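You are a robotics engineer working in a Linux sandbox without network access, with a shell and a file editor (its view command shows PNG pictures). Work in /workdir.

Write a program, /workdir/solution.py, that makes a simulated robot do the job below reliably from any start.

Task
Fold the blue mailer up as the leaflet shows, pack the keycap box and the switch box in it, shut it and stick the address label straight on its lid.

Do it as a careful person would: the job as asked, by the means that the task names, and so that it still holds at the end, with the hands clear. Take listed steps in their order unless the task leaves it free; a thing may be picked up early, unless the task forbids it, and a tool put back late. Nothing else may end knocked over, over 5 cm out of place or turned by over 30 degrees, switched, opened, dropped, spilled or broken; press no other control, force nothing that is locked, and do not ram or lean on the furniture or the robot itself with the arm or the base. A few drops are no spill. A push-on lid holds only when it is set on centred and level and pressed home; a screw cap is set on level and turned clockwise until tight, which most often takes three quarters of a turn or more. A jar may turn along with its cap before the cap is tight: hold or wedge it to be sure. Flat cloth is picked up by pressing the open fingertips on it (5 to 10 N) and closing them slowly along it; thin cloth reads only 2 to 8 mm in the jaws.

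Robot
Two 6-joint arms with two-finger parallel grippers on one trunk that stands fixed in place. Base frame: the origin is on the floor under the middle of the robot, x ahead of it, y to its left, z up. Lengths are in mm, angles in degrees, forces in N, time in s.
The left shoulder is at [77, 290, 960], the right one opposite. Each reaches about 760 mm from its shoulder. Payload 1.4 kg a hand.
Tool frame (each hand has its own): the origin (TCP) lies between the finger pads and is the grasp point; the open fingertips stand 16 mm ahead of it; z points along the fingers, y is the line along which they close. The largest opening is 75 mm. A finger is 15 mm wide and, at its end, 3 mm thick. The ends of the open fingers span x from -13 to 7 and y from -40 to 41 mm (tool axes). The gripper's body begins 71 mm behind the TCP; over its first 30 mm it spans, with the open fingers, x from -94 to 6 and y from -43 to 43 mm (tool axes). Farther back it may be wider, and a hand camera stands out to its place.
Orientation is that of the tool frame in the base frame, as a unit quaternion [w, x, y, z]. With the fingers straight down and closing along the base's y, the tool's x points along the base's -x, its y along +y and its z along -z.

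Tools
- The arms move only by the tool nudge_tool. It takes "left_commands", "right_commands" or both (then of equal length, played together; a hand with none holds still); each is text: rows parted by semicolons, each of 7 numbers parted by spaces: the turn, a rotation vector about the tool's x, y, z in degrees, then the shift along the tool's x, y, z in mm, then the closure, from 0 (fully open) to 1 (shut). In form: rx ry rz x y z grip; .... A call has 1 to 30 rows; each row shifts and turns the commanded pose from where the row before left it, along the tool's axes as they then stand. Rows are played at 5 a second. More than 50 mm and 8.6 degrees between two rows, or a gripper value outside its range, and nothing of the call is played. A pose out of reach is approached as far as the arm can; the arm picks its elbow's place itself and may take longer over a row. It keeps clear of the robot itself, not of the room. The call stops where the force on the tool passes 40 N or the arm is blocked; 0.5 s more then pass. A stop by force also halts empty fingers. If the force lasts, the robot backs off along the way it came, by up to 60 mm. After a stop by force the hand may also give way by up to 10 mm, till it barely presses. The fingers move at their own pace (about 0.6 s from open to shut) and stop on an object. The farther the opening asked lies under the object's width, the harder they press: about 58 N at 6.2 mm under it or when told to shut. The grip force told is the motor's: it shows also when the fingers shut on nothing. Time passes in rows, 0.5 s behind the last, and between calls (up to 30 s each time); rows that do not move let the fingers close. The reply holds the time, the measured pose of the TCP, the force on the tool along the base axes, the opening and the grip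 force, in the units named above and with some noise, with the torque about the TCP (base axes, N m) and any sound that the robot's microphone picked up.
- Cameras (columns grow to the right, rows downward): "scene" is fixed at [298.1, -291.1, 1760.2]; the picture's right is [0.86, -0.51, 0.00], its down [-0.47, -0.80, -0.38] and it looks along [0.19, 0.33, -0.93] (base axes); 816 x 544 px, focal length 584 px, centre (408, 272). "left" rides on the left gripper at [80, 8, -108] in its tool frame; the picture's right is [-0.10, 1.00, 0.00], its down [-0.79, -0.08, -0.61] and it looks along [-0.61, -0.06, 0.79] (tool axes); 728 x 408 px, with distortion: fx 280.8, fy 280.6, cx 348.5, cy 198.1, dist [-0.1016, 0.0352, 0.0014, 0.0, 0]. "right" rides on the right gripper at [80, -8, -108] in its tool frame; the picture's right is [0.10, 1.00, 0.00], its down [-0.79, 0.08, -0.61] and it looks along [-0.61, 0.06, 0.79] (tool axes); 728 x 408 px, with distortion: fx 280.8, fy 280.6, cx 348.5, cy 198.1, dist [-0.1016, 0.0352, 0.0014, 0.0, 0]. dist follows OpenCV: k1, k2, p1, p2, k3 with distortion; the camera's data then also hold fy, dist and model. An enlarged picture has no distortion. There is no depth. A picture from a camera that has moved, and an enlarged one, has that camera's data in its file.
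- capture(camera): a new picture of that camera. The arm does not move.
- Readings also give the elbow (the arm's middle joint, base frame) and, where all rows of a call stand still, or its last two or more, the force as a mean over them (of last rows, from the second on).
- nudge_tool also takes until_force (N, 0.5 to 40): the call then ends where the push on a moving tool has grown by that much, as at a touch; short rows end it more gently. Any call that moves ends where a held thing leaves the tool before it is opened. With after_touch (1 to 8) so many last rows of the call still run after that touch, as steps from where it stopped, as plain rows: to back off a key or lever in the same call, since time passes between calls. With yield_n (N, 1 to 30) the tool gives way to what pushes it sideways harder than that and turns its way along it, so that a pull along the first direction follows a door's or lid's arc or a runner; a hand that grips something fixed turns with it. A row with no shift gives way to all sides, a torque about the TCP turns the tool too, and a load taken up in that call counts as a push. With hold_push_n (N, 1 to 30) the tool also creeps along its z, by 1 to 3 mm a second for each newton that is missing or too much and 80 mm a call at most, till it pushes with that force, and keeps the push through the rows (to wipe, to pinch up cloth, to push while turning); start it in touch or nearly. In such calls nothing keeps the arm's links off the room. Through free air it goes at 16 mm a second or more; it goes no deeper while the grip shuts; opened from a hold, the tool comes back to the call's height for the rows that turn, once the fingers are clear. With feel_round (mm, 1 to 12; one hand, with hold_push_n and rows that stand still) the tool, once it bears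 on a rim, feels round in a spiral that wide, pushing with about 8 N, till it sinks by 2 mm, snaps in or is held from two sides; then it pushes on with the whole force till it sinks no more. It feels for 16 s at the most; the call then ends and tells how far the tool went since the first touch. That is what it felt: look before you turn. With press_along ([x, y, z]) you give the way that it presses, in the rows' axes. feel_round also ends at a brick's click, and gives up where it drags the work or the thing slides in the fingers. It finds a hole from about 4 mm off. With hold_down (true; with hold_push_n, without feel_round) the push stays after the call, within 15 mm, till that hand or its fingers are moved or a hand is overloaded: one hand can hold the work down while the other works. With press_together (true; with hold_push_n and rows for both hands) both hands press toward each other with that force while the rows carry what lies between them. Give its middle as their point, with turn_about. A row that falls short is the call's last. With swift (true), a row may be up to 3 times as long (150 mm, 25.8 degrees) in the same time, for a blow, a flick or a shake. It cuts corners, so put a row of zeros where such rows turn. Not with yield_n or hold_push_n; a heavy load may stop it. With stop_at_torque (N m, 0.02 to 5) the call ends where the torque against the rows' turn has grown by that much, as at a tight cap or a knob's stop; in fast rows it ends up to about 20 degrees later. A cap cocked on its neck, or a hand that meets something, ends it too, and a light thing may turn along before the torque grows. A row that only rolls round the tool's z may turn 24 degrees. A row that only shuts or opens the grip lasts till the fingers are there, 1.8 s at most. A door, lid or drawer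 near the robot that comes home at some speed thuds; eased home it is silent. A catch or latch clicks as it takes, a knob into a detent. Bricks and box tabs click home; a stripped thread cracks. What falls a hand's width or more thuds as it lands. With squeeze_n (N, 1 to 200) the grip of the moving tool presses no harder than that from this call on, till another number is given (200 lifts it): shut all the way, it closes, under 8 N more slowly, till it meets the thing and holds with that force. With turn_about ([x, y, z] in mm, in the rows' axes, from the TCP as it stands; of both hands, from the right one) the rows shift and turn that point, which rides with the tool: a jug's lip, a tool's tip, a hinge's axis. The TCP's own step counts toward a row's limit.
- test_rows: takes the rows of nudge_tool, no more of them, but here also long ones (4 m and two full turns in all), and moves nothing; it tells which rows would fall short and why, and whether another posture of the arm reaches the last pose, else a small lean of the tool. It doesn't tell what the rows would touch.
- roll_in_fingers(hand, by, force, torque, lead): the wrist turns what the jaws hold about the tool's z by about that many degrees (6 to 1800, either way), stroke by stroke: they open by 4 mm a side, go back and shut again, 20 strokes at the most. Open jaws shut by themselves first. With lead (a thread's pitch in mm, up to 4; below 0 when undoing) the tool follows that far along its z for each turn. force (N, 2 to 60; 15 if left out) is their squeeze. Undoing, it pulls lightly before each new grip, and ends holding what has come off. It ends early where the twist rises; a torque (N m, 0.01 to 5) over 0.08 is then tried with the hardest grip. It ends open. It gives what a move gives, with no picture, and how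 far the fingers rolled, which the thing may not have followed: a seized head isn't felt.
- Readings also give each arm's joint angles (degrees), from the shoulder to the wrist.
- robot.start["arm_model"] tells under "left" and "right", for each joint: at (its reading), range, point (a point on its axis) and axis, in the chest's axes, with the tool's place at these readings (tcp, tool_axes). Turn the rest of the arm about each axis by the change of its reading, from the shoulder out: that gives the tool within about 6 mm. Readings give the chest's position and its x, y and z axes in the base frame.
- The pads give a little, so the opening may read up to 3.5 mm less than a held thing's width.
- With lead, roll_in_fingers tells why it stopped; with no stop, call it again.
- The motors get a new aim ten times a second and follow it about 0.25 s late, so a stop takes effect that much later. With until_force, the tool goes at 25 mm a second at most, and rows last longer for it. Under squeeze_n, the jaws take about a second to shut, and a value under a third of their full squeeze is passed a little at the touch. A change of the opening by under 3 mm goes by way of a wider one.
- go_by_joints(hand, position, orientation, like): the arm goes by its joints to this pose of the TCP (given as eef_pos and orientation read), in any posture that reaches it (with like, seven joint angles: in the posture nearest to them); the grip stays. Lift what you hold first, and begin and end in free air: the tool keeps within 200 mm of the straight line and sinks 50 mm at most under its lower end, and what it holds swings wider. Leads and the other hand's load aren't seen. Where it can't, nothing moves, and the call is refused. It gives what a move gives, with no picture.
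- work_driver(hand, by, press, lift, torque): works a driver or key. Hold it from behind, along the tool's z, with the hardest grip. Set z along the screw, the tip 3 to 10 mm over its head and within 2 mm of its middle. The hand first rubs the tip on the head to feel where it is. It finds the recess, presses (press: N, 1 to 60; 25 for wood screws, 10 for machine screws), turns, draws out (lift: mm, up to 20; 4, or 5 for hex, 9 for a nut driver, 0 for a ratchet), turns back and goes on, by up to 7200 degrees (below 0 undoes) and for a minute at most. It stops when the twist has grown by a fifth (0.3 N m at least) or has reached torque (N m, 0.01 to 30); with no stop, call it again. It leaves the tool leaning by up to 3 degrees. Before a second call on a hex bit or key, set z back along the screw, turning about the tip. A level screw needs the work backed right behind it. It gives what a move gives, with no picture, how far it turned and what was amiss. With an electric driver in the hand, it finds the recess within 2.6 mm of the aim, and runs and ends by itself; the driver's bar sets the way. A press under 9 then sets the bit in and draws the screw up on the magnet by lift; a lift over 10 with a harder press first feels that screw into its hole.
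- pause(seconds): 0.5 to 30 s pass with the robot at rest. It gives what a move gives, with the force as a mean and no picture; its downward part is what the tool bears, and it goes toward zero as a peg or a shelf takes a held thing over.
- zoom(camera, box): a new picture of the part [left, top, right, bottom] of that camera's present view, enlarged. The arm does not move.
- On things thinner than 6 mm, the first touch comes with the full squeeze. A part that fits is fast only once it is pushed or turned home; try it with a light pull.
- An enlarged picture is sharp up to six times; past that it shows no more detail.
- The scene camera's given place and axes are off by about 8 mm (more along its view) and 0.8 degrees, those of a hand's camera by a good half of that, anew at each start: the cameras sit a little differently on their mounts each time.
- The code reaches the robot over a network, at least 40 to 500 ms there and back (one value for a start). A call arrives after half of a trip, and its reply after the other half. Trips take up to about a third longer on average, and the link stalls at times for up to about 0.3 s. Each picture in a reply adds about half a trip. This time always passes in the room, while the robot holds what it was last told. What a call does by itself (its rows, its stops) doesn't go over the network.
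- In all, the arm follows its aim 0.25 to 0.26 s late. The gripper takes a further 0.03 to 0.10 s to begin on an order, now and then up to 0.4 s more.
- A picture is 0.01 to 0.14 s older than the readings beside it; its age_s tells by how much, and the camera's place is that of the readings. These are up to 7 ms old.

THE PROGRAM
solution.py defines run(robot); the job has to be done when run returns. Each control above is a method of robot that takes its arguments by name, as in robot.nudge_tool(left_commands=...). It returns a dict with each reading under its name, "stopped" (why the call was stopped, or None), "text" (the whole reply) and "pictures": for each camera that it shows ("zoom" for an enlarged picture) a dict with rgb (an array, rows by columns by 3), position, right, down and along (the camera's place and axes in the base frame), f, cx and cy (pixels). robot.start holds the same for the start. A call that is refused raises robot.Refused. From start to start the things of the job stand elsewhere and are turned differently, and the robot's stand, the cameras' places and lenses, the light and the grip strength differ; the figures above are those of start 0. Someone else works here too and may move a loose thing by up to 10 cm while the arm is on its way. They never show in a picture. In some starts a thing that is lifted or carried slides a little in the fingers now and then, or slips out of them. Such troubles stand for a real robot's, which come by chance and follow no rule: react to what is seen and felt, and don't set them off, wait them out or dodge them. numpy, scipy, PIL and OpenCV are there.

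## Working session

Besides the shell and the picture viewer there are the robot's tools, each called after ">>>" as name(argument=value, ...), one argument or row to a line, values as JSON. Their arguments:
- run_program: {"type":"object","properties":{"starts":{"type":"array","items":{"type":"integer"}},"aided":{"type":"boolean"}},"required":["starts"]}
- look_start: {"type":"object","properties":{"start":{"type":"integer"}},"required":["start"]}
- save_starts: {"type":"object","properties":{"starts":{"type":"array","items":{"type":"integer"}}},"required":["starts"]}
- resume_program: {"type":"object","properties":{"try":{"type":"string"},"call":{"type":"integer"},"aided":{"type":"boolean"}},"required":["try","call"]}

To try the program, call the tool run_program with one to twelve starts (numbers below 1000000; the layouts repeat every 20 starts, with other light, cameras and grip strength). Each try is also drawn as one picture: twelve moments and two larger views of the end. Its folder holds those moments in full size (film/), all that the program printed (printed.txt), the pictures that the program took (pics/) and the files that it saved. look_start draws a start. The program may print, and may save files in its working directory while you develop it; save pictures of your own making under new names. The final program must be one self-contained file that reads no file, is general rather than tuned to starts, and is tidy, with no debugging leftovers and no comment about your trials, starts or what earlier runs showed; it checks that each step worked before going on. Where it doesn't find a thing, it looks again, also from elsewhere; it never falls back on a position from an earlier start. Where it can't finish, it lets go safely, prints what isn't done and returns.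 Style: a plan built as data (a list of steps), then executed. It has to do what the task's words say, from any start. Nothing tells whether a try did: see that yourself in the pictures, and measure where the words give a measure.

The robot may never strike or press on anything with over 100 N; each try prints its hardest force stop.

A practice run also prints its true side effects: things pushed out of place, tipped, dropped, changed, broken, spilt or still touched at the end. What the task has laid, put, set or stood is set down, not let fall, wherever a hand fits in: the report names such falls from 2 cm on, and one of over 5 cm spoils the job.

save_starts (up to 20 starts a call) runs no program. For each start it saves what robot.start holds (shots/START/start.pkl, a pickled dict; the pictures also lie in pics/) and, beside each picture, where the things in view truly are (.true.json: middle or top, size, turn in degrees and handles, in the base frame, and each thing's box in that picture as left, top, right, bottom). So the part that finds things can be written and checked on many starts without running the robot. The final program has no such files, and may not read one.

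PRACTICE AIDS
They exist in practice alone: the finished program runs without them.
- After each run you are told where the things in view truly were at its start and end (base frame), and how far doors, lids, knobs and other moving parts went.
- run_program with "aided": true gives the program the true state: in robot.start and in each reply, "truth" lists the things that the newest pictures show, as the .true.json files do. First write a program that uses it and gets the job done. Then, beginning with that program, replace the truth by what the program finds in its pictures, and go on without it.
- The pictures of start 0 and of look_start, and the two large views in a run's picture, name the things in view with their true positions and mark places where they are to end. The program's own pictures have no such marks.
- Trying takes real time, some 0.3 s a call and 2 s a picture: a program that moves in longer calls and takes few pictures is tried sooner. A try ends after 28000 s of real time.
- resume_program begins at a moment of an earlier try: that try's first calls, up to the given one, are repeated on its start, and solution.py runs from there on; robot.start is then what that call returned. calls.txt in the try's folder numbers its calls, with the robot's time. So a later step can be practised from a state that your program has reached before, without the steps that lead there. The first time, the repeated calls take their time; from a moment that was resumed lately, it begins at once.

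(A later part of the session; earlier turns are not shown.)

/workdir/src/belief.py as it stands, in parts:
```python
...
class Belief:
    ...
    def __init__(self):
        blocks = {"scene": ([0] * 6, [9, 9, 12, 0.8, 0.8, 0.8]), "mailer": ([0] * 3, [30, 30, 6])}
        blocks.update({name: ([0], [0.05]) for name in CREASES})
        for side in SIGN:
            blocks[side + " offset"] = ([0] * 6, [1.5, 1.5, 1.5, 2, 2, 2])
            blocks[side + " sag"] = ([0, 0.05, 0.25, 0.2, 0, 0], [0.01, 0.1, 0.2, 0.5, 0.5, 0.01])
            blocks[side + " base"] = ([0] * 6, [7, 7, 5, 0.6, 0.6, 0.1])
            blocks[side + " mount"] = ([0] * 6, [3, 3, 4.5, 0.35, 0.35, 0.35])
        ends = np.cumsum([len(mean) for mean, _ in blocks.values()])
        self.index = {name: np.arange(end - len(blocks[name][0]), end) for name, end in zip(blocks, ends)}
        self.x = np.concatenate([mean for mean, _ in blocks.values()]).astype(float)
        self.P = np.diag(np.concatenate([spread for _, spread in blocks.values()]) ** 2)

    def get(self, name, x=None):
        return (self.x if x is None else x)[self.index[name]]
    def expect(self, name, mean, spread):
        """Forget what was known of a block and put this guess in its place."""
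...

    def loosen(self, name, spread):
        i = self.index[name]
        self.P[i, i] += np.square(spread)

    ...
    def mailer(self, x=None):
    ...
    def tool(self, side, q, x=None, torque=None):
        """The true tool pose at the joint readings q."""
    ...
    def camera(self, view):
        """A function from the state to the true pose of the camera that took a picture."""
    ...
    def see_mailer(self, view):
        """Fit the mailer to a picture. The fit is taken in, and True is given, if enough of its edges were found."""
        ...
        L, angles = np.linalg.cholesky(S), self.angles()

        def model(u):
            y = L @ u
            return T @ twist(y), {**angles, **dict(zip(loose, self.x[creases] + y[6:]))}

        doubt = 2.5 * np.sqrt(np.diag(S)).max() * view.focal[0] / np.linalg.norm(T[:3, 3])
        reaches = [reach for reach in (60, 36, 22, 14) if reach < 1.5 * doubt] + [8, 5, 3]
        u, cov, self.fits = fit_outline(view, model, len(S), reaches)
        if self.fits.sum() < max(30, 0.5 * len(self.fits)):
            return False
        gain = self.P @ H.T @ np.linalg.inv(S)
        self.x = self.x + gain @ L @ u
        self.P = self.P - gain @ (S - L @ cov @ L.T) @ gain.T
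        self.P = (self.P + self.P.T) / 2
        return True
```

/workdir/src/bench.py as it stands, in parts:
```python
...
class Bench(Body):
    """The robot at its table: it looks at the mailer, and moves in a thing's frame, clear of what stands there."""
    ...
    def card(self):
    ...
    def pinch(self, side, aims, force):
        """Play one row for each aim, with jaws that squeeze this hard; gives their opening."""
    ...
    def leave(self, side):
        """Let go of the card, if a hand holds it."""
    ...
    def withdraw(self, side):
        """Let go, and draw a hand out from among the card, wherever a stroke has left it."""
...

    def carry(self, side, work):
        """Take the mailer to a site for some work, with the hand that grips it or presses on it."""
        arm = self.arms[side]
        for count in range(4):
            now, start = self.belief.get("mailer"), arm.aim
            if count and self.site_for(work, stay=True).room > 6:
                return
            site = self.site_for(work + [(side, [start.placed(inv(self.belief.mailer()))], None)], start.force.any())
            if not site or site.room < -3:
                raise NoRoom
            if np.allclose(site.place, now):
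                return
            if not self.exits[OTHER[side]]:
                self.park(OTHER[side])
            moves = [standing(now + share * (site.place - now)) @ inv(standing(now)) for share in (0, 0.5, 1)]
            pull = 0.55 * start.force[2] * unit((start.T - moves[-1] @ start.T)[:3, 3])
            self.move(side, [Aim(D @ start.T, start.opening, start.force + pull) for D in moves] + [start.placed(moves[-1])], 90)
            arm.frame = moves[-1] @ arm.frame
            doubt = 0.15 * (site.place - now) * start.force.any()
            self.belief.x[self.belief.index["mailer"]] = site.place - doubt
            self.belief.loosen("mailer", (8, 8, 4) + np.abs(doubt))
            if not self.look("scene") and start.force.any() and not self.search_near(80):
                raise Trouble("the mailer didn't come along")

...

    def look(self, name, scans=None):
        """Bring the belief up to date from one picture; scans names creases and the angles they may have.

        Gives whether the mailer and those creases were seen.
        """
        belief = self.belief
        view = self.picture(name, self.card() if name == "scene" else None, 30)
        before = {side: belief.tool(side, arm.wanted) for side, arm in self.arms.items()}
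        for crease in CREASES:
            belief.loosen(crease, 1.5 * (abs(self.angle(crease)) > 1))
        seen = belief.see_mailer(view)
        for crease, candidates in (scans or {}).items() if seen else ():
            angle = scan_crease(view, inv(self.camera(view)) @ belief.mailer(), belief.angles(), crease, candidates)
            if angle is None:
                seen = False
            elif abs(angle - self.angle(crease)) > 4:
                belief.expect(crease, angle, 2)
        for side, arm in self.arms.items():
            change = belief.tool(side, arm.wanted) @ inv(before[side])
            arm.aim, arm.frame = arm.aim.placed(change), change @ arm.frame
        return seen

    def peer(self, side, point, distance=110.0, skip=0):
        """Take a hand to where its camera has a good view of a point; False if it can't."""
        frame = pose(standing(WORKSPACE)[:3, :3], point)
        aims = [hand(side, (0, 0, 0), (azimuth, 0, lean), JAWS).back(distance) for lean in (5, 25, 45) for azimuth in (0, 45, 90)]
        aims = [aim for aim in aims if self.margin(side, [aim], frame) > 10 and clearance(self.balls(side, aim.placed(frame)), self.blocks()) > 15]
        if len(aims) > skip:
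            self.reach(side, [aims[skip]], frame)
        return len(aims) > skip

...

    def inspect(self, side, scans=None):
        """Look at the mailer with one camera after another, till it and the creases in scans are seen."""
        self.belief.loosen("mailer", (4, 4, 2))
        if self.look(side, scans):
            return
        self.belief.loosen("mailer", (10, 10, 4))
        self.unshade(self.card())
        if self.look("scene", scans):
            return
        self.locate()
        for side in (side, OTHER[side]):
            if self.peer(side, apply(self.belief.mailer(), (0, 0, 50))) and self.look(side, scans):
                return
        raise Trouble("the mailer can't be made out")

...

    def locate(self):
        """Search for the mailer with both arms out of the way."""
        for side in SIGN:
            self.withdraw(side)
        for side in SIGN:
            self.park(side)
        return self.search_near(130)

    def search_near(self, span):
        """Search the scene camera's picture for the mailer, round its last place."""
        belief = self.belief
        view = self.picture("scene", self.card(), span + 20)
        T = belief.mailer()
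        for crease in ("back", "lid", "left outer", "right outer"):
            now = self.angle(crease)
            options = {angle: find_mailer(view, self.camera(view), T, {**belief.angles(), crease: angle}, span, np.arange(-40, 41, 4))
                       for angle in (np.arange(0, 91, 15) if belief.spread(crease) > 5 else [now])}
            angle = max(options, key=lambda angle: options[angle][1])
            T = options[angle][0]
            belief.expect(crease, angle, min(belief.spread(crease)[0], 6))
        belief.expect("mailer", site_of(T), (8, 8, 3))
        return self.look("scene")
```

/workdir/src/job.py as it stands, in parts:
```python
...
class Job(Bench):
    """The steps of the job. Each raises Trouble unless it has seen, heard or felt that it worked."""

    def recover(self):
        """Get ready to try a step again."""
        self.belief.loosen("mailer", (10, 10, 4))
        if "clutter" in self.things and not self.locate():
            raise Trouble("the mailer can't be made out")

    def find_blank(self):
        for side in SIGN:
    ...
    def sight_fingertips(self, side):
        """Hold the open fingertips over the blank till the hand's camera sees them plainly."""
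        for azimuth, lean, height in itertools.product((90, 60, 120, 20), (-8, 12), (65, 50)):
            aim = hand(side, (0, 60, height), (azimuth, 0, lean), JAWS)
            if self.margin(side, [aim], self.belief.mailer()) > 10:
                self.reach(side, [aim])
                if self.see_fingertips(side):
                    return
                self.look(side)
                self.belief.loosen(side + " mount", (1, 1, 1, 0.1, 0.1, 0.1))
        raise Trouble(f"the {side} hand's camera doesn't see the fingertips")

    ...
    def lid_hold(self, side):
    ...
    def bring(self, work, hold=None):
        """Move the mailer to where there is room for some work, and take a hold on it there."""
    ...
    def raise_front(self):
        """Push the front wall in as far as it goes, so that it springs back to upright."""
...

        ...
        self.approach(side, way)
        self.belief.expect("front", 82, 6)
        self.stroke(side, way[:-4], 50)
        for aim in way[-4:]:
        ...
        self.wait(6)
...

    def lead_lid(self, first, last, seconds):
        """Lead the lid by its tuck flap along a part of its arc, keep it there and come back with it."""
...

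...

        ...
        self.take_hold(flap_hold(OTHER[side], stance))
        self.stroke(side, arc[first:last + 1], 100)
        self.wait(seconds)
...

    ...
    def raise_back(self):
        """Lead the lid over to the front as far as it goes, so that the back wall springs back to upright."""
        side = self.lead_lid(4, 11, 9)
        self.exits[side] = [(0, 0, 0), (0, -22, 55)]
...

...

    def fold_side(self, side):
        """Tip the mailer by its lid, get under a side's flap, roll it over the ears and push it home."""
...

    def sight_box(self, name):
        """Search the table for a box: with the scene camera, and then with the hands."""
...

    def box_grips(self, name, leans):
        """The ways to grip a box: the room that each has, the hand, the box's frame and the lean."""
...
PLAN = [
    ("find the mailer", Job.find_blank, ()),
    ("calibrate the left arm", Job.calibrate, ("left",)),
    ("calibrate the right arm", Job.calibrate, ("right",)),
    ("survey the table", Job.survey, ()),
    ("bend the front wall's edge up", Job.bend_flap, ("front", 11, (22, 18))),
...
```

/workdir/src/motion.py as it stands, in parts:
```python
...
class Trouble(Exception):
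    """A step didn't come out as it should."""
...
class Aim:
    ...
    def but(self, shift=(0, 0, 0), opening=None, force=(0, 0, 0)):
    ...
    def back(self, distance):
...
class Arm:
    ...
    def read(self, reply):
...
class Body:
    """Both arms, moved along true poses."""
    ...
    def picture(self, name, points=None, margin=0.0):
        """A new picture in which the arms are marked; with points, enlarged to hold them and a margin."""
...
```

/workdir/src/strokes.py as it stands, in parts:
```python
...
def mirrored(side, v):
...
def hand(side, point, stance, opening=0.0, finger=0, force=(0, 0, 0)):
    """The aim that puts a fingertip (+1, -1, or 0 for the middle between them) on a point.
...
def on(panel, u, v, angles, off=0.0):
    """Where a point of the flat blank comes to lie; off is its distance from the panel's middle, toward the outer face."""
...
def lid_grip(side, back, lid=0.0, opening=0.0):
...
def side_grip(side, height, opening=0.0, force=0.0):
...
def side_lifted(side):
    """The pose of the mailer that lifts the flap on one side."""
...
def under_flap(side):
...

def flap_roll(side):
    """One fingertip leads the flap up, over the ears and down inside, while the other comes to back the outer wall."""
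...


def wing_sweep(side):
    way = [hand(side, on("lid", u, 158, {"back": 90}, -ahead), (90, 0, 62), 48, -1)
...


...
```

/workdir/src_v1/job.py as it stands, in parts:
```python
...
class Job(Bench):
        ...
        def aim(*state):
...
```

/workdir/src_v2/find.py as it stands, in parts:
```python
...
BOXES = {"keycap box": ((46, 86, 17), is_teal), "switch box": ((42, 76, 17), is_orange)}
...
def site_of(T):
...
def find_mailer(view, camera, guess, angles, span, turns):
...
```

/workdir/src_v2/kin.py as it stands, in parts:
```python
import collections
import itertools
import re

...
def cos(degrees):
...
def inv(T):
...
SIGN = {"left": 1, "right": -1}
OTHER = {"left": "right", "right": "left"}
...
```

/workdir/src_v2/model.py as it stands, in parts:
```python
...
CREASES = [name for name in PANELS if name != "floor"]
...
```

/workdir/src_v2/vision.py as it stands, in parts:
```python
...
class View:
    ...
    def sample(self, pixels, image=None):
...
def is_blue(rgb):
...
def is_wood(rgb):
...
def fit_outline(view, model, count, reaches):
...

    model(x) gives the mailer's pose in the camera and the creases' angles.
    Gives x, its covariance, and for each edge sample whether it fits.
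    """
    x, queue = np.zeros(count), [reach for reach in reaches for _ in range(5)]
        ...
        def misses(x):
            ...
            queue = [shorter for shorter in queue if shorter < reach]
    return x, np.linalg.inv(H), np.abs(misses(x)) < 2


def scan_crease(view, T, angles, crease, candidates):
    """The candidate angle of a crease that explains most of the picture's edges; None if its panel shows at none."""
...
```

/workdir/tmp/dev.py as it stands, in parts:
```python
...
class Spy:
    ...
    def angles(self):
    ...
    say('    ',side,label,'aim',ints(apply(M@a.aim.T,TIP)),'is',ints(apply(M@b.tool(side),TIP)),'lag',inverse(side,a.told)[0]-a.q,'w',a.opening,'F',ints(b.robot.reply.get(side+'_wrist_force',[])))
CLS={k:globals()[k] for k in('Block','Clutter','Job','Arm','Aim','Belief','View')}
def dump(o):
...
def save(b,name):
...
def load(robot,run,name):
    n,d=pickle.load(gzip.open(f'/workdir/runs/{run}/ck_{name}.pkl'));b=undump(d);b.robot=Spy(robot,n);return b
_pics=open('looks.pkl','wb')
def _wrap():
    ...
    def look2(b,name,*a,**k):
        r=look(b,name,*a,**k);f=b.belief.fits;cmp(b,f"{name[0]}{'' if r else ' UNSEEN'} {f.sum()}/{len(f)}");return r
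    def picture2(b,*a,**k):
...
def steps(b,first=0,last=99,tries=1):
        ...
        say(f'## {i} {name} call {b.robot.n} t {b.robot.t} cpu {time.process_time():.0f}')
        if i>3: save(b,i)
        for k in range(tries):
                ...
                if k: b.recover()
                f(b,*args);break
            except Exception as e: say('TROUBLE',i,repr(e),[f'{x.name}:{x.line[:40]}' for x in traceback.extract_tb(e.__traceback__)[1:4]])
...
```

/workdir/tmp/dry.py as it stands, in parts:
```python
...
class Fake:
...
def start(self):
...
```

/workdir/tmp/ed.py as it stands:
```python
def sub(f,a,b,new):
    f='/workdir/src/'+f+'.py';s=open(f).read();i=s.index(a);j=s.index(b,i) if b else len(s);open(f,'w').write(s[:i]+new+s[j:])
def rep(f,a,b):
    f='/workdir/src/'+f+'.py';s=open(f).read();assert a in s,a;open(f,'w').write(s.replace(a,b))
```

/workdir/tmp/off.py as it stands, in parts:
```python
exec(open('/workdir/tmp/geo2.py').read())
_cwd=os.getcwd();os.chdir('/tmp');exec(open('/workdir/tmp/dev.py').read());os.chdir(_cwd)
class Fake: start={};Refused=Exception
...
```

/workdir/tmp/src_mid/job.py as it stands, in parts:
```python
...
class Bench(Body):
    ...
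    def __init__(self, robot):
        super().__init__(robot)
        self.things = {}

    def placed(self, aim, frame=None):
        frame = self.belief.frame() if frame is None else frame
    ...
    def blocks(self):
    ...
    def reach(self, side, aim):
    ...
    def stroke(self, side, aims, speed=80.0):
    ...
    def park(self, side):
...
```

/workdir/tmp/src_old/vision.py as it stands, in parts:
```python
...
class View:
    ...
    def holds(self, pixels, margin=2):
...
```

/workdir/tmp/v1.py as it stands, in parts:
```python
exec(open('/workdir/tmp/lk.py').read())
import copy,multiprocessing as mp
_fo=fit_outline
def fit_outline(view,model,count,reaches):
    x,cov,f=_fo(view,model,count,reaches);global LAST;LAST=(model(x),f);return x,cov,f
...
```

View /workdir/tmp/a.png

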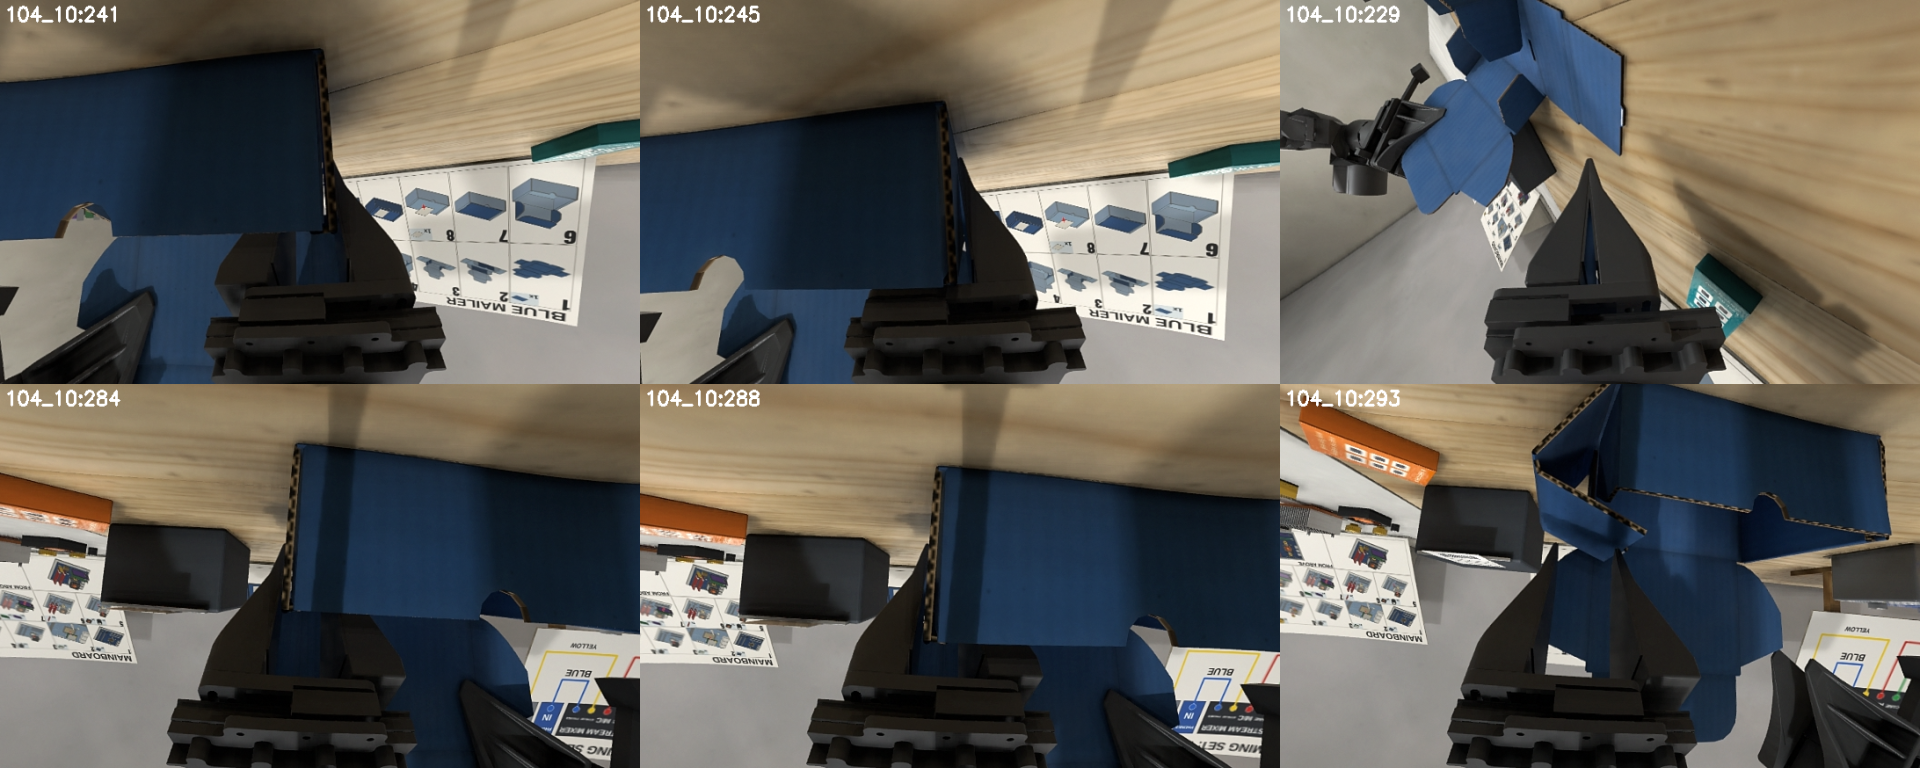

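```bash
cd /workdir && cat > tmp/x.py <<'EOF'
import sys;sys.path.insert(0,'/workdir/tmp')
from ed import *
rep('kin','import collections\n','import collections\nimport copy\n')
rep('vision','''    Gives x, its covariance, and for each edge sample whether it fits.
''','''    Gives x, its covariance and the Fit.
''')
rep('vision','''    return x, np.linalg.inv(H), np.abs(misses(x)) < 2
''','''    return x, np.linalg.inv(H), Fit(view, pixels, normals, np.abs(misses(x)) < 2)
''')
rep('vision','''def fit_outline(''','''class Fit:
    """How many edge samples were found in a picture, and how many clash with it: they lie on bare wood or amid the blue."""

    def __init__(self, view, pixels, normals, found):
        self.found, self.clashes = found.sum(), 0
        if not found.all():
            line = view.sample(pixels[~found, None] + np.arange(-6, 7, 3)[:, None] * normals[~found, None])
            self.clashes = (is_wood(line[:, :2]).all(1) | is_blue(line).all(1)).sum()
        self.good = self.found >= max(30, min(0.5 * len(found), 5.5 * self.clashes))
        self.wrong = self.clashes > max(30, self.found)


def fit_outline(''')
rep('belief','''        u, cov, self.fits = fit_outline(view, model, len(S), reaches)
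        if self.fits.sum() < max(30, 0.5 * len(self.fits)):
''','''        u, cov, self.fit = fit_outline(view, model, len(S), reaches)
        if not self.fit.good:
''')
rep('belief','''    def loosen(self''','''    def supposing(self, angles):
        """A copy in which some creases have about these angles."""
        other = copy.deepcopy(self)
        for crease, angle in angles.items():
            other.expect(crease, angle, 7)
        return other

    def loosen(self''')
rep('belief','''for _, spread in blocks.values()]) ** 2)
''','''for _, spread in blocks.values()]) ** 2)
        self.fit = None
''')
sub('bench','    def look(self','    def peer','''    def look(self, name, scans=None, outcomes=({},)):
        """Bring the belief up to date from one picture. Gives whether the mailer and the creases in scans were seen.

        scans names creases and the angles that each may have; outcomes are whole sets of angles, of which one holds.
        """
        view = self.picture(name, self.card() if name == "scene" else None, 30)
        before = {side: self.belief.tool(side, arm.wanted) for side, arm in self.arms.items()}
        for crease in CREASES:
            self.belief.loosen(crease, 1.5 * (abs(self.angle(crease)) > 1))
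        trials = [self.belief.supposing(outcome) for outcome in outcomes]
        best = max(trials, key=lambda trial: (trial.see_mailer(view), trial.fit.found - trial.fit.clashes))
        self.belief.fit, seen = best.fit, best.fit.good
        if not seen:
            return False
        self.belief = best
        for crease, candidates in (scans or {}).items():
            angle = scan_crease(view, inv(self.camera(view)) @ best.mailer(), best.angles(), crease, candidates)
            if angle is None:
                seen = False
            elif abs(angle - self.angle(crease)) > 4:
                best.expect(crease, angle, 2)
        for side, arm in self.arms.items():
            change = best.tool(side, arm.wanted) @ inv(before[side])
            arm.aim, arm.frame = arm.aim.placed(change), change @ arm.frame
        return seen

''')
rep('bench','''        self.look(side)
        self.arms[side].frame''','''        if not self.look(side) and self.belief.fit.wrong and not self.exits[OTHER[side]]:
            self.belief.loosen("mailer", (15, 15, 6))
            if not self.look(side):
                raise Trouble("the mailer isn't where it was")
        self.arms[side].frame''')
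rep('bench','def inspect(self, side, scans=None):','def inspect(self, side, scans=None, outcomes=({},)):')
rep('bench','self.look(side, scans)','self.look(side, scans, outcomes)')
rep('bench','self.look("scene", scans)','self.look("scene", scans, outcomes)')
sub('strokes','def flap_roll','def wing_sweep','''def flap_roll(side, bent=False):
    """One fingertip leads the flap up, over the ears and down inside, while the other comes to back the outer wall.

    A flap that has been rolled before stands half up and is bent over already.
    """
    states = ((53, 95, 37, 54), (53, 100, 36, 50), (72, 100, 30, 47)) if bent else (
        (40, 0, 52, 0), (60, 0, 48, 0), (78, 0, 42, 0), (90, 0, 40, 10), (90, 25, 36, 30), (90, 50, 32, 42), (90, 75, 28, None))
    way = []
    for outer, over, tilt, span in states + ((90, 100, 24, None), (90, 125, 18, None), (90, 150, 10, None), (90, 170, 3, None)):
        top = min(0.7 * over, 90)
        point = on("right inner", 179, -8, {"right outer": outer, "right top": top, "right inner": over - top}, 2.5)
        span = (82.5 - point[0]) / cos(tilt) if span is None else span
        way.append(hand(side, point, (0, tilt, 15 + outer / 4), span, -1))
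    return way + [side_grip(side, 21, 22).but(mirrored(side, (-4, 0, -3)))]


''')
sub('job','    def fold_side','    def sight_box','''    def press_home(self, side):
        """Squeeze a rolled side flat and slide the jaws down it, till its tab is heard to click."""
        clicks = self.clicks
        for count in range(4):
            if count:
                self.pinch(side, [side_grip(side, 11)] * 6, 60)
                self.stroke(side, [side_grip(side, 11, 14), side_grip(side, 26, 14)])
            self.pinch(side, [side_grip(side, 21)] * 6, 60)
            self.pinch(side, [side_grip(side, 21)] * 2, 7)
            self.stroke(side, [side_grip(side, height, 0, force) for height, force in ((15, 3), (10, 8), (9, 13), (9, 13), (9, 13))], 40)
            if self.clicks > clicks:
                return True
        return False

    def fold_side(self, side):
        """Tip the mailer by its lid, get under a side's flap, roll it over the ears and push it home."""
        other, creases = OTHER[side], [f"{side} {part}" for part in ("outer", "top", "inner")]
        upright, roll = lid_grip(other, 89, 11).but(force=(0, 0, -0.5)), flap_roll(side, self.angle(side + " inner") > 25)
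        flat = self.angle(side + " outer") < 20
        under = under_flap(side) if flat else [roll[0].back(40)]

        def tipping():
            held = self.lid_hold(other).aim
            return [held.placed(side_lifted(side)), held]

        self.bring([(side, under + roll[::2] + [side_grip(side, 9)], upright), (other, tipping() + [upright], None)], self.lid_hold(other))
        self.reach(side, under)
        if flat:
            self.stroke(other, tipping()[:1])
            self.stroke(side, under)
            self.stroke(other, tipping()[1:])
            self.stroke(side, roll[:3])
        self.stroke(other, [upright])
        self.doubts = [dict(zip(creases, angles)) for angles in ((3, 1, 1), (45, 2, 2), (53, 47, 57), (90, 81, 99))]
        self.stroke(side, roll[3 * flat:], 60)
        self.exits[side] = [(0, 0, 4), (0, -25, 70)]
        if not self.press_home(side):
            raise Trouble("the side's tab didn't click home")
        self.doubts = [{}]
        for crease, angle in zip(creases + ["back", side + " front ear", side + " back ear"], (90, 81, 99, 89, 90, 90)):
            self.belief.expect(crease, angle, 1)
        self.leave(side)
        self.stroke(other, [self.lid_hold(other).aim])
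        self.leave(other)
        self.inspect(side)

''')
rep('job','flat = self.angle(side + " outer") < 20','flat = bool(self.angle(side + " outer") < 20)')
rep('bench','''        self.things = {}
''','''        self.things = {}
        self.doubts = [{}]    # the sets of angles, one of which holds if the present stroke fails
''')
sub('bench','    def search_near','','''    def search_near(self, span):
        """Search the scene camera's picture for the mailer, round its last place."""
        belief = self.belief
        view = self.picture("scene", self.card(), span + 20)
        finds = [find_mailer(view, self.camera(view), belief.mailer(), {**belief.angles(), **doubt}, span, np.arange(-40, 41, 4)) for doubt in self.doubts]
        belief.expect("mailer", site_of(max(finds, key=lambda find: find[1])[0]), (8, 8, 3))
        for crease in CREASES:
            belief.loosen(crease, 4 * (abs(self.angle(crease)) > 1))
        return self.look("scene", outcomes=self.doubts)
''')
rep('job','''            raise Trouble("the mailer can't be made out")
''','''            raise Trouble("the mailer can't be made out")
        self.doubts = [{}]
''')
rep('job','''        self.belief.expect("front", 82, 6)
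        self.stroke(side, way[:-4], 50)''','''        self.doubts = [{"front": angle} for angle in (20, 40, 60, 80)]
        self.belief.expect("front", 82, 6)
        self.stroke(side, way[:-4], 50)''')
rep('job','''        self.stroke(side, arc[first:last + 1], 100)''','''        self.doubts = [{"back": back, "lid": 4, "tuck": tuck} for back in (0, 20, 40, 60, 80) for tuck in (10, 50)]
        self.stroke(side, arc[first:last + 1], 100)''')
rep('job','''        side = self.lead_lid(4, 11, 9)''','''        side = self.lead_lid(4, 11, 9)''')
open('/workdir/src/job.py','a').write('''

TRIES = 4


def run(robot):
    job = Job(robot)
    for number, (name, step, arguments) in enumerate(PLAN):
        if not any(job.attempt(name, step, arguments, again=count > 0) for count in range(TRIES)):
            job.attempt("let go", Job.let_go, ())
            print("Not done: " + "; ".join(name for name, _, _ in PLAN[number:]) + ".")
            return
    print("Done: the mailer is folded, packed, shut and labelled.")
''')
rep('job','''    def recover(self):''','''    def attempt(self, name, step, arguments, again=False):
        """Try a step once; gives whether it worked."""
        try:
            if again:
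                self.recover()
            step(self, *arguments)
        except (Trouble, self.robot.Refused) as trouble:
            print(f"Could not {name}: {trouble}.")
            return False
        self.doubts = [{}]
        return True

    def recover(self):''')
sub('bench','    def locate','    def search_near','''    def locate(self):
        """Search for the mailer with both arms out of the way."""
        self.let_go()
        return self.search_near(130)

''')
rep('bench','''    def carry(self''','''    def let_go(self):
        """Take both hands off the work and out of the way."""
        for side in SIGN:
            self.withdraw(side)
        for side in SIGN:
            self.park(side)

    def carry(self''')
s=open('/workdir/tmp/dev.py').read()
s=s.replace("f=b.belief.fits;","f=b.belief.fit;").replace("{f.sum()}/{len(f)}","{f.found}-{f.clashes}").replace("'Belief','View')","'Belief','View','Fit')").replace("f(b,*args);break","f(b,*args);b.doubts=[{}];break").replace("b.robot=Spy(robot,n);return b","b.robot=Spy(robot,n);b.doubts=[{}];return b")
s=s.replace("if i>3: save(b,i)","if i>2: save(b,i)")
open('/workdir/tmp/dev.py','w').write(s)
s=open('/workdir/tmp/lk.py').read().replace("'Belief','View')","'Belief','View','Fit')");open('/workdir/tmp/lk.py','w').write(s)
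EOF
python3 tmp/x.py; cat dry; cat tmp/lib.py | head -20; grep -n "look\|stub" tmp/dry*.py | head -20
```

```text
#!/bin/bash
cd /workdir; for s in "$@"; do echo $s; done | OMP_NUM_THREADS=1 OPENBLAS_NUM_THREADS=1 xargs -P 4 -I{} sh -c 'python3 tmp/dry.py {} > tmp/dry_{}.txt 2>&1'; for s in "$@"; do cat tmp/dry_$s.txt; done | cut -c1-${W:-220}
import pickle,sys,glob,os,time
for _f in open('/workdir/src/ORDER').read().split():
    exec(compile(open(f'/workdir/src/{_f}').read(),f'/workdir/src/{_f}','exec'))
np.set_printoptions(suppress=True,linewidth=200,precision=1)
def overlay(view,T,angles,name=None,k=1):
    im=cv2.resize(np.ascontiguousarray(view.rgb[...,::-1]).astype(np.uint8),None,fx=k,fy=k)
    for n,P in panel_poses(angles).items():
        p=(view.project(apply(T@P,[(x,y,0) for x,y in PANELS[n][3]]))+.5)*k-.5
        cv2.polylines(im,[np.round(p*8).astype(np.int32)],True,(0,255,255),1,cv2.LINE_AA,shift=3)
    if name: cv2.imwrite(name,im)
    return im
tmp/dry.py:39:Bench.look=Body.see_fingertips=lambda *a,**k:True
tmp/dry0.py:10:Body.play=play;Body.look=Body.picture=Body.settle=lambda *a,**k:None
```

```bash
cd /workdir && cat tmp/dry.py
```

```text
# offline run of the plan with perfect motion and no vision
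exec(open('/workdir/tmp/lib.py').read());import json,traceback
class Fake:
    Refused=Exception
    def __init__(s,n): s.start=pickle.load(open(f'/workdir/shots/{n}/start.pkl','rb'))
log=[];rowsum=[0]
def play(self,s,w,**k):
    rowsum[0]+=len(w)*.2+1
    m=np.min([[inverse(s,forward(s,q)[0])[1]]+[clearance(arm_balls(s,q,a.opening),*z) for z in((TRUNK,),([t for n,t in self.things.items() if n not in SKIP],),([],self.balls(OTHER[s])))] for a,q in w[::-2]],0)
    a=self.arms[s];a.aim,a.wanted=w[-1];a.q=a.wanted;a.opening=a.aim.opening if a.aim.opening>0 or a.opening>50 or not(self.exits[s] or len(a.load)) else a.opening
    if (m<(5,8,4,6)).any(): log.append(f'!{s[0]}{sys._getframe(3).f_lineno}{m.round().astype(int).tolist()}')
def pinch(self,s,aims,f):
    _p(self,s,aims,f);fr=sys._getframe(1)
    w={'pick_box':lambda:fr.f_locals['size'][0]}.get(fr.f_code.co_name,lambda:2)();self.arms[s].opening=w;return w
def reset(self,s,T): a=self.arms[s];a.q=a.wanted=inverse(s,T)[0];a.aim=Aim(T,75)
def best(self,*a):
    t=time.time();r=_b(self,*a);return r
def sf(self,work,*a,**k):
    r=_sf(self,work,*a,**k)
    if sys._getframe(1).f_code.co_name=='choose' or not r or k: return r
    log.append(f'{r[0].round().astype(int).tolist()}:{r[1]:.0f}'.replace(' ',''))
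    if r.room<9:
        fr=standing(r.place);o=[]
        for wi,(s,aims,p) in enumerate(work):
            for i,a in enumerate(aims):
                q,rm=inverse(s,fr@a.T);b=arm_balls(s,q,a.opening)
                g={f'j{np.minimum(q-JOINT_RANGE[:,0],JOINT_RANGE[:,1]-q).argmin()+1 if rm==range_room(q) else "far"}':rm-3,'trunk':clearance(arm_balls(s,q+yielding(s,q,fr[:3,:3]@a.force),a.opening),TRUNK)-15,**{n[:4]:clearance(b,[t])-5 for n,t in self.things.items()}}
                m=self.margin(s,[a],fr,p)
                if m<min(g.values())-.5: g['arm']=m
                o+=[(v,f'{wi}.{i}{n}') for n,v in g.items()]
        o+=[(t.distance(apply(fr,card_points(self.belief.angles()))).min(),'card-'+n[:4]) for n,t in self.things.items()]+[(self.things['clutter'].support(apply(fr,rectangle(160,100))).min()+10,'edge')]
        log[-1]+=':'+','.join(n for v,n in sorted(o)[:4] if v<r.room+7)
    return r
_sf=Bench.site_for;Bench.site_for=sf
def ch(self,work,*c,**k): r=_ch(self,work,*c,**k);log.append('<'+''.join(x[0] if isinstance(x,str) else str(list(o).index(x)) for x,o in zip(r,c))+'>:99');return r
_ch=Job.choose;Job.choose=ch
_p,_b=Bench.pinch,Bench.best_site
Body.play=play;Bench.pinch=pinch;Body.reset=reset;Bench.best_site=best
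Bench.look=Body.see_fingertips=lambda *a,**k:True
Body.settle=Body.wait=Body.picture=Body.camera=Job.survey=Job.sight_box=Job.sight_label=lambda *a,**k:None
find_box=find_label=lambda v,c,g,*a,**k:(g,1)
def start(self):
    T={t['name']:t for f in glob.glob(f'/workdir/shots/{N}/pics/*.true.json') for t in json.load(open(f))['things']}
    for s in SIGN: self.reset(s,self.parking[s]);self.belief.expect(s+' sag',[0]*6,.1)
    if os.path.exists(f'/workdir/tmp/lay/{N}.pkl'):
        d=pickle.load(open(f'/workdir/tmp/lay/{N}.pkl','rb'));self.belief.expect('mailer',d.pop('site'),1)
        for n,v in d.items(): c=Clutter if n=='clutter' else Block;o=c.__new__(c);o.__dict__.update(v);self.things[n]=o
        for n in BOXES:
            if os.environ.get('NOBOX') and self.things[n].distance(self.card()).min()<float(os.environ['NOBOX']): del self.things[n]
        return
    P=lambda n,h:standing((*T[n]['centre'][:2],T[n]['yaw']),h)
    self.belief.expect('mailer',site_of(P('blue mailer',0)),1);known=[apply(self.belief.mailer(),EDGES[n][0]) for n in PANELS]
    for n in BOXES:
        if n in T: self.things[n]=box_block(n,P(n,17))
    if 'address label' in T: l=P('address label',75);self.things.update(feeder=feeder_block(l),label=Block(l,(*LABEL,10)))
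    c=self.things['clutter']=Block(pose(p=(1300,0,0)),(1000,3000,3000));c.support=lambda p:p[...,0]-200
PLAN[0]=("start",start,());del PLAN[3]
for N in map(int,sys.argv[1:]):
    j=Job(Fake(N));t0=time.time();rowsum[0]=0;out=[]
    for name,f,args in PLAN[:int(os.environ.get("TO",99))]:
        log.clear();SKIP=(args[0],) if f is Job.pack else ('label',) if 'label' in name else ()
        try: f(j,*args)
        except (Trouble,KeyError) as e: log.append(f'TROUBLE {e} @{[x.lineno for x in traceback.extract_tb(e.__traceback__) if "job" in x.filename]}');j.exits={s:[] for s in SIGN};[reset(j,s,j.parking[s]) for s in SIGN]
        if os.environ.get('V') or any(l[0] in'!T' or int(l.split(':')[1])<9 for l in log): out.append(f'  {name.replace("the ","")}: '+' '.join(dict.fromkeys(log)).replace(':99',''))
    print(N,'cpu',round(time.time()-t0),'robot s',round(rowsum[0]),*out,sep='\n' if 0 else ' ' if not out else '\n'.replace('\n',' ') ) if not out else print(N,'cpu',round(time.time()-t0),'robot s',round(rowsum[0]),'\n'+'\n'.join(out))
```

```bash
cd /workdir && python3 - <<'EOF'
s=open('tmp/dry.py').read()
s=s.replace("Bench.look=Body.see_fingertips=lambda *a,**k:True","""Body.see_fingertips=lambda *a,**k:True
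def look(self,name,scans=None,outcomes=None):
    for c,v in(('front',16),('tuck',50)):
        if c in (scans or {}) and self.angle(c)<v: self.belief.expect(c,v,1)
    self.clicks+=0;return True
Bench.look=look
_ph=Job.press_home
Job.press_home=lambda s,side:_ph(s,side) or True""")
open('tmp/dry.py','w').write(s)
EOF
time V=1 ./dry 10
cat > tmp/r.py <<'EOF'

def run(robot):
    b=Job(Spy(robot));steps(b,0,16,2)
EOF
./mk tmp/r.py
```

```text
10 cpu 17 robot s 541 
  start: 
  calibrate left arm: 
  calibrate right arm: 
  bend front wall's edge up: <00l> [350,85,-88]:16
  raise front wall: <00r> [350,85,-88]:16
  stand tuck flap up: <00l> [290,85,-73]:16 [305,85,-66]:16
  lift lid: <l> [305,85,-66]:16 <00l> [320,130,-73]:16
  raise back wall: <00l> [395,175,-81]:16
  fold left ears in: [395,85,-96]:16
  fold right ears in: [365,190,-73]:16
  fold left side: [365,25,-118]:16
  fold right side: [380,70,-96]:8:2.0j6,card-swit
  pack keycap box: 
  pack switch box: 
  shut lid: [365,10,-96]:16
  stick label on: [410,85,-96]:1:2.0jfar,1.1feed,0.5arm,1.1labe [409,83,-96]:1:0.5arm,1.1feed,2.0jfar,1.1labe TROUBLE the right hand can't get there @[447]
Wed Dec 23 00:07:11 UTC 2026
real	0m17.762s
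user	0m17.319s
sys	0m0.228s
```

```bash
cd /workdir && sed -i 's/-P 4/-P 2/' dry && time NOBOX=5 W=170 timeout 570 ./dry 0 1 4 5 6 7 8 12 13 14 16 17 18 19
```

```text
0 cpu 36 robot s 591 
  calibrate right arm: TROUBLE the right hand's camera doesn't see the fingertips @[83, 79]
  stand tuck flap up: <00l> [380,55,-46]:10 [380,55,-46]:8:edge,1.0clut,0.0j4,1.0j6
  lift lid: <l> [380,220,-136]:12 [335,205,-83]:8:edge,0.0j4 <00l> [350,205,-76]:13
  fold right ears in: [350,235,-68]:2:edge,0.0clut
  fold right side: [365,-110,-91]:8:card-clut,0.10clut,0.9clut,0.6j3
  shut lid: [380,145,-76]:9:0.0labe,1.0j6,0.8clut,2.3j3 !r165[10, 56, -2, 264] !r392[35, 176, -7, 10]
  stick label on: [440,25,-76]:1:0.5arm,1.1labe,1.0j4,0.5trunk [439,28,-76]:1:0.5arm,1.0j4,1.1labe,0.5trunk !r112[1, 194, 27, 304] !r137[1, 191, 92, 304] !r106[0, 191, 92
1 cpu 24 robot s 340 
  fold left side: [305,55,-127]:7:0.1clut,2.0arm,0.0j4,0.0clut [305,55,-127]:7:0.1clut,2.0arm,3.0j6,0.0j4 !r294[11, -6, 73, 80]
  fold right side: [350,250,-52]:0:1.0clut,0.1feed,2.0j6,0.0jfar TROUBLE the left hand can't get there @[276, 132]
  pack switch box: TROUBLE the switch box can't be gripped @[351]
  shut lid: [335,130,-67]:-6:1.1clut TROUBLE there is no room on the table for this @[379, 128]
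  stick label on: [425,175,-82]:15 TROUBLE the right hand can't get there @[428]
4 cpu 19 robot s 537 
  raise front wall: <00l> [335,10,-59]:8:0.4arm,0.0arm,1.1feed,2.1feed
  pack switch box: TROUBLE the switch box can't be gripped @[351]
  stick label on: [425,70,-96]:8:1.1arm
5 cpu 22 robot s 456 
  calibrate left arm: TROUBLE the left hand's camera doesn't see the fingertips @[83, 79]
  stand tuck flap up: <00r> [380,-5,-135]:-0:edge,0.0jfar [380,-5,-135]:-0:edge,0.0jfar,1.0j6 !r112[3, 214, 32, 186] !r112[3, 221, 32, 186] !r158[3, 218, 15, 180] !r160[3
  lift lid: <r> [380,-65,-135]:-8:0.0jfar,edge TROUBLE there is no room on the table for this @[212, 199, 128]
  raise back wall: <r> [380,-65,-135]:-8:0.0jfar,edge TROUBLE there is no room on the table for this @[219, 199, 128]
  pack keycap box: TROUBLE the keycap box can't be gripped @[351]
  stick label on: [425,55,-90]:8:1.1arm
6 cpu 18 robot s 556 
  calibrate right arm: TROUBLE the right hand's camera doesn't see the fingertips @[83, 79]
  raise front wall: <00l> [335,115,-69]:8:card-swit,card-keyc,1.1labe,2.1labe
  stick label on: [425,25,-84]:8:1.1feed,1.1labe
7 cpu 32 robot s 374 
  calibrate right arm: TROUBLE the right hand's camera doesn't see the fingertips @[83, 79]
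  fold left side: [320,70,-124]:8:0.1clut,0.0j4,0.0clut,card-swit [320,70,-124]:8:3.0j6,0.1clut,0.0j4,0.0clut
  fold right side: [350,130,-94]:-12:2.0clut,2.0j6,0.6arm TROUBLE there is no room on the table for this @[276, 128]
  pack keycap box: TROUBLE the keycap box can't be gripped @[351]
  pack switch box: TROUBLE the switch box can't be gripped @[351]
  shut lid: [320,115,-94]:-8:1.0j6,0.1feed,3.0j6,1.0clut TROUBLE there is no room on the table for this @[379, 128]
8 cpu 33 robot s 581 
  raise front wall: <11r> [350,115,-127]:3:0.4arm,1.1clut,2.1clut,1.0j4 [350,111,-127]:2:1.1clut,2.1clut,0.4arm,1.0j4 !r184[45, 50, 164, 0] !l185[8, 213, 7, 0]
  stand tuck flap up: <00r> [275,100,-127]:16 [290,85,-127]:15 !r159[23, 160, 30, -38] !r160[14, 160, 45, -37]
  lift lid: <l> [275,130,-120]:16 !l112[3, 45, 89, 97] !l139[3, 59, 89, 156] [290,115,-105]:11 <10l> [275,115,-82]:16
  pack switch box: TROUBLE the switch box can't be gripped @[351]
  shut lid: [335,85,-67]:3:2.3arm,2.3trunk,0.0j4
  stick label on: [395,85,-67]:7:1.1arm,0.5arm,0.5trunk [394,85,-67]:6:0.5arm,1.1arm,0.5trunk
12 cpu 23 robot s 531 
  calibrate right arm: TROUBLE the right hand's camera doesn't see the fingertips @[83, 79]
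  stand tuck flap up: <00l> [380,55,-44]:12 [380,55,-44]:8:edge,1.0j6,0.0j4,2.0j6
  lift lid: <l> [380,100,-44]:8:edge,0.0jfar,card-clut [380,100,-44]:8:edge,0.0jfar,1.0j6,card-clut <00l> [380,100,-44]:12
  pack keycap box: TROUBLE the keycap box can't be gripped @[351]
  pack switch box: TROUBLE the switch box can't be gripped @[351]
  stick label on: [410,115,-74]:5:1.1arm,0.5arm,0.5trunk [406,115,-74]:2:0.5arm,1.1arm,0.5trunk
13 cpu 34 robot s 578 
  stand tuck flap up: <00r> [305,70,-130]:16 [305,40,-122]:8:card-clut,0.0j4
  lift lid: <r> [305,55,-137]:16 [320,25,-130]:7:card-clut,0.0jfar,card-keyc,1.0j6 <01r> [305,55,-130]:16
  raise back wall: <01r> [395,10,-84]:-4:0.0arm,0.0clut,0.0trunk,card-feed TROUBLE there is no room on the table for this @[219, 202]
  fold left side: [395,85,-92]:3:0.8clut,0.2clut,0.3clut,0.1clut !l292[28, 60, 3, 81]
  shut lid: [350,-95,-92]:5:2.3clut,0.0j6,0.7labe
14 cpu 39 robot s 567 
  fold right side: [365,250,-55]:5:card-keyc,2.0j6,0.1clut,0.0jfar [365,235,-62]:1:0.1feed,0.1clut,2.0j6,card-keyc
  shut lid: [350,160,-70]:8:1.0j6,2.3j3,3.0j6
  stick label on: [395,55,-70]:7:1.1feed,1.0j4,0.5arm,1.1j4 [388,71,-70]:5:0.5arm,1.1arm,1.0j4,0.5trunk
16 cpu 8 robot s 509 
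  stick label on: [425,85,-84]:7:1.1arm
17 cpu 18 robot s 552
18 cpu 23 robot s 528 
  stand tuck flap up: <00r> [275,70,-124]:16 !l139[32, 37, -1, 84] !l141[33, 53, -1, 87] [290,70,-124]:7:2.0clut,1.1clut,1.0j6,0.0j4 !l133[20, 47, -1, 384]
  lift lid: <l> [260,100,-109]:16 [305,130,-109]:6:0.0jfar,1.1clut,2.0clut <00l> [290,10,-64]:12
  pack switch box: TROUBLE the switch box can't be gripped @[351]
  stick label on: [425,40,-94]:8:1.1arm
19 cpu 25 robot s 548 
  bend front wall's edge up: <01l> [335,115,-77]:8:card-clut
  fold right side: [335,205,-62]:4:0.1feed,0.0feed,2.0j6
  pack switch box: TROUBLE the switch box can't be gripped @[351]
  shut lid: [365,145,-77]:6:0.0feed,1.0j6,0.1clut,2.3j3
  stick label on: [425,130,-77]:5:1.1arm [416,132,-77]:5:1.1arm,0.5arm
real	3m4.401s
user	5m52.122s
sys	0m4.362s
```

```bash
cd /workdir && cat > tmp/b1.py <<'EOF'
import sys;sys.argv=sys.argv[:1]
exec(open('/workdir/tmp/dry.py').read())
for N in range(20):
    j=Job(Fake(N));start(j);o=[]
    for n in BOXES:
        if n not in j.things: o.append(n[:3]+' none');continue
        g=[max(j.box_grips(n,(l,)),key=lambda g:g[0]) for l in (-15,0,14,27,40)]
        o.append(f"{n[:3]} {site_of(j.things[n].T).round().astype(int).tolist()} "+' '.join(f'{x[0]:.0f}{x[1][0]}' for x in g))
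    print(N,' | '.join(o),'lab',site_of(j.things['label'].T).round().astype(int).tolist() if 'label' in j.things else None)
EOF
python3 tmp/b1.py; python3 - <<'EOF'
import cv2,numpy as np
ims=[cv2.resize(cv2.imread(f'/workdir/shots/{n}/pics/000_scene.png'),(480,320),interpolation=cv2.INTER_AREA) for n in(1,2,5,7,8,12,15,19)]
cv2.imwrite('/workdir/tmp/a.png',np.vstack([np.hstack(ims[:4]),np.hstack(ims[4:])]))
EOF
```

```text
0 key [615, 273, -130] -22l -25l -26l 20l 5l | swi [473, -210, -96] -23r -18r -8r 11r 32r lab [586, -156, -109]
1 key [462, 331, -164] 23l -11l 3l 6l -3l | swi [231, -167, -57] -27r -36r -38l -21l -16l lab [349, -171, -60]
2 key [353, 333, 179] 36l 27l 32l 24l 14l | swi [215, -179, -78] -29r -63l -46r -27l -50l lab [351, -125, -121]
3 key [566, 272, -107] -49l -33l 29l 34l 25l | swi [278, -121, -22] 29r 46r 36r 28l 36l lab [480, -208, -68]
4 key [476, 237, -93] -14l 26l 28l 28l 32l | swi [268, -235, -54] 32r 3r -19r -36r -33l lab [516, -187, -79]
5 key [582, 192, -136] -26l -28l 6l -16l -19l | swi [420, -327, -163] 30r 40r 47r 42r 36r lab [588, -301, -96]
6 key [586, 273, -127] -25l -27l -5l 20l 39l | swi [444, -102, -34] -25l -20r -13r -1r 14r lab [537, -68, -88]
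7 key [543, 366, -124] -44l -13l -24l -29l -39l | swi [293, -140, -135] 4r 13r 14r 4r -7l lab [432, -98, -119]
8 key [539, 241, 177] 16l 22l 20l 17l 10l | swi [244, -208, -67] -25r -29r -26l -25l -30l lab [378, -177, -119]
9 key [559, 178, -62] -16l -20l 21l 34l 34l | swi none lab [380, -248, -102]
10 key [578, 264, -102] -56l -44l 12l 48l 69l | swi [391, -178, -41] -29r -20r -7r 6r 20r lab [470, -128, -86]
11 key [489, 293, -103] -20l 25l 33l 33l 33l | swi [364, -211, 130] -28r -18r -15r -12r -6r lab [470, -178, -93]
12 key [702, 215, -111] -50l -76l -102l -51l -6l | swi [477, -209, 69] -16r 10r -1r -32r -26l lab [623, -270, -67]
13 key [516, 125, 123] -2l -6l 13l 35l 50l | swi [297, -249, 137] 11r 9r 22r 10r 1r lab [456, -246, -74]
14 key [431, 308, 47] 19l 37l 44l 41l 35l | swi [290, -191, -15] 6r -0r 5r 17l 17r lab [412, -159, -85]
15 key [425, 252, 174] 39l 34l 27l 20l 11l | swi [215, -161, 30] -8r -25l -39l -38r -27r lab [431, -185, -96]
16 key [628, 242, -110] -49l -50l -36l 25l 28l | swi [400, -291, 157] 32r 42r 50r 45r 39r lab [600, -189, -68]
17 key [557, 157, 163] -0l 8l 3l 5l -12l | swi [278, -253, 6] 31r 28r 25r 20r 37l lab [465, -260, -75]
18 key [460, 270, -4] 35l 32l 25l 19l 11l | swi [276, -189, -133] 43r 18r 5r -6r -18r lab [519, -200, -73]
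19 key [495, 354, -173] 29l 31l 25l 19l 11l | swi [224, -182, 13] -7r -11r -15r -18r -17r lab [410, -171, -92]
```

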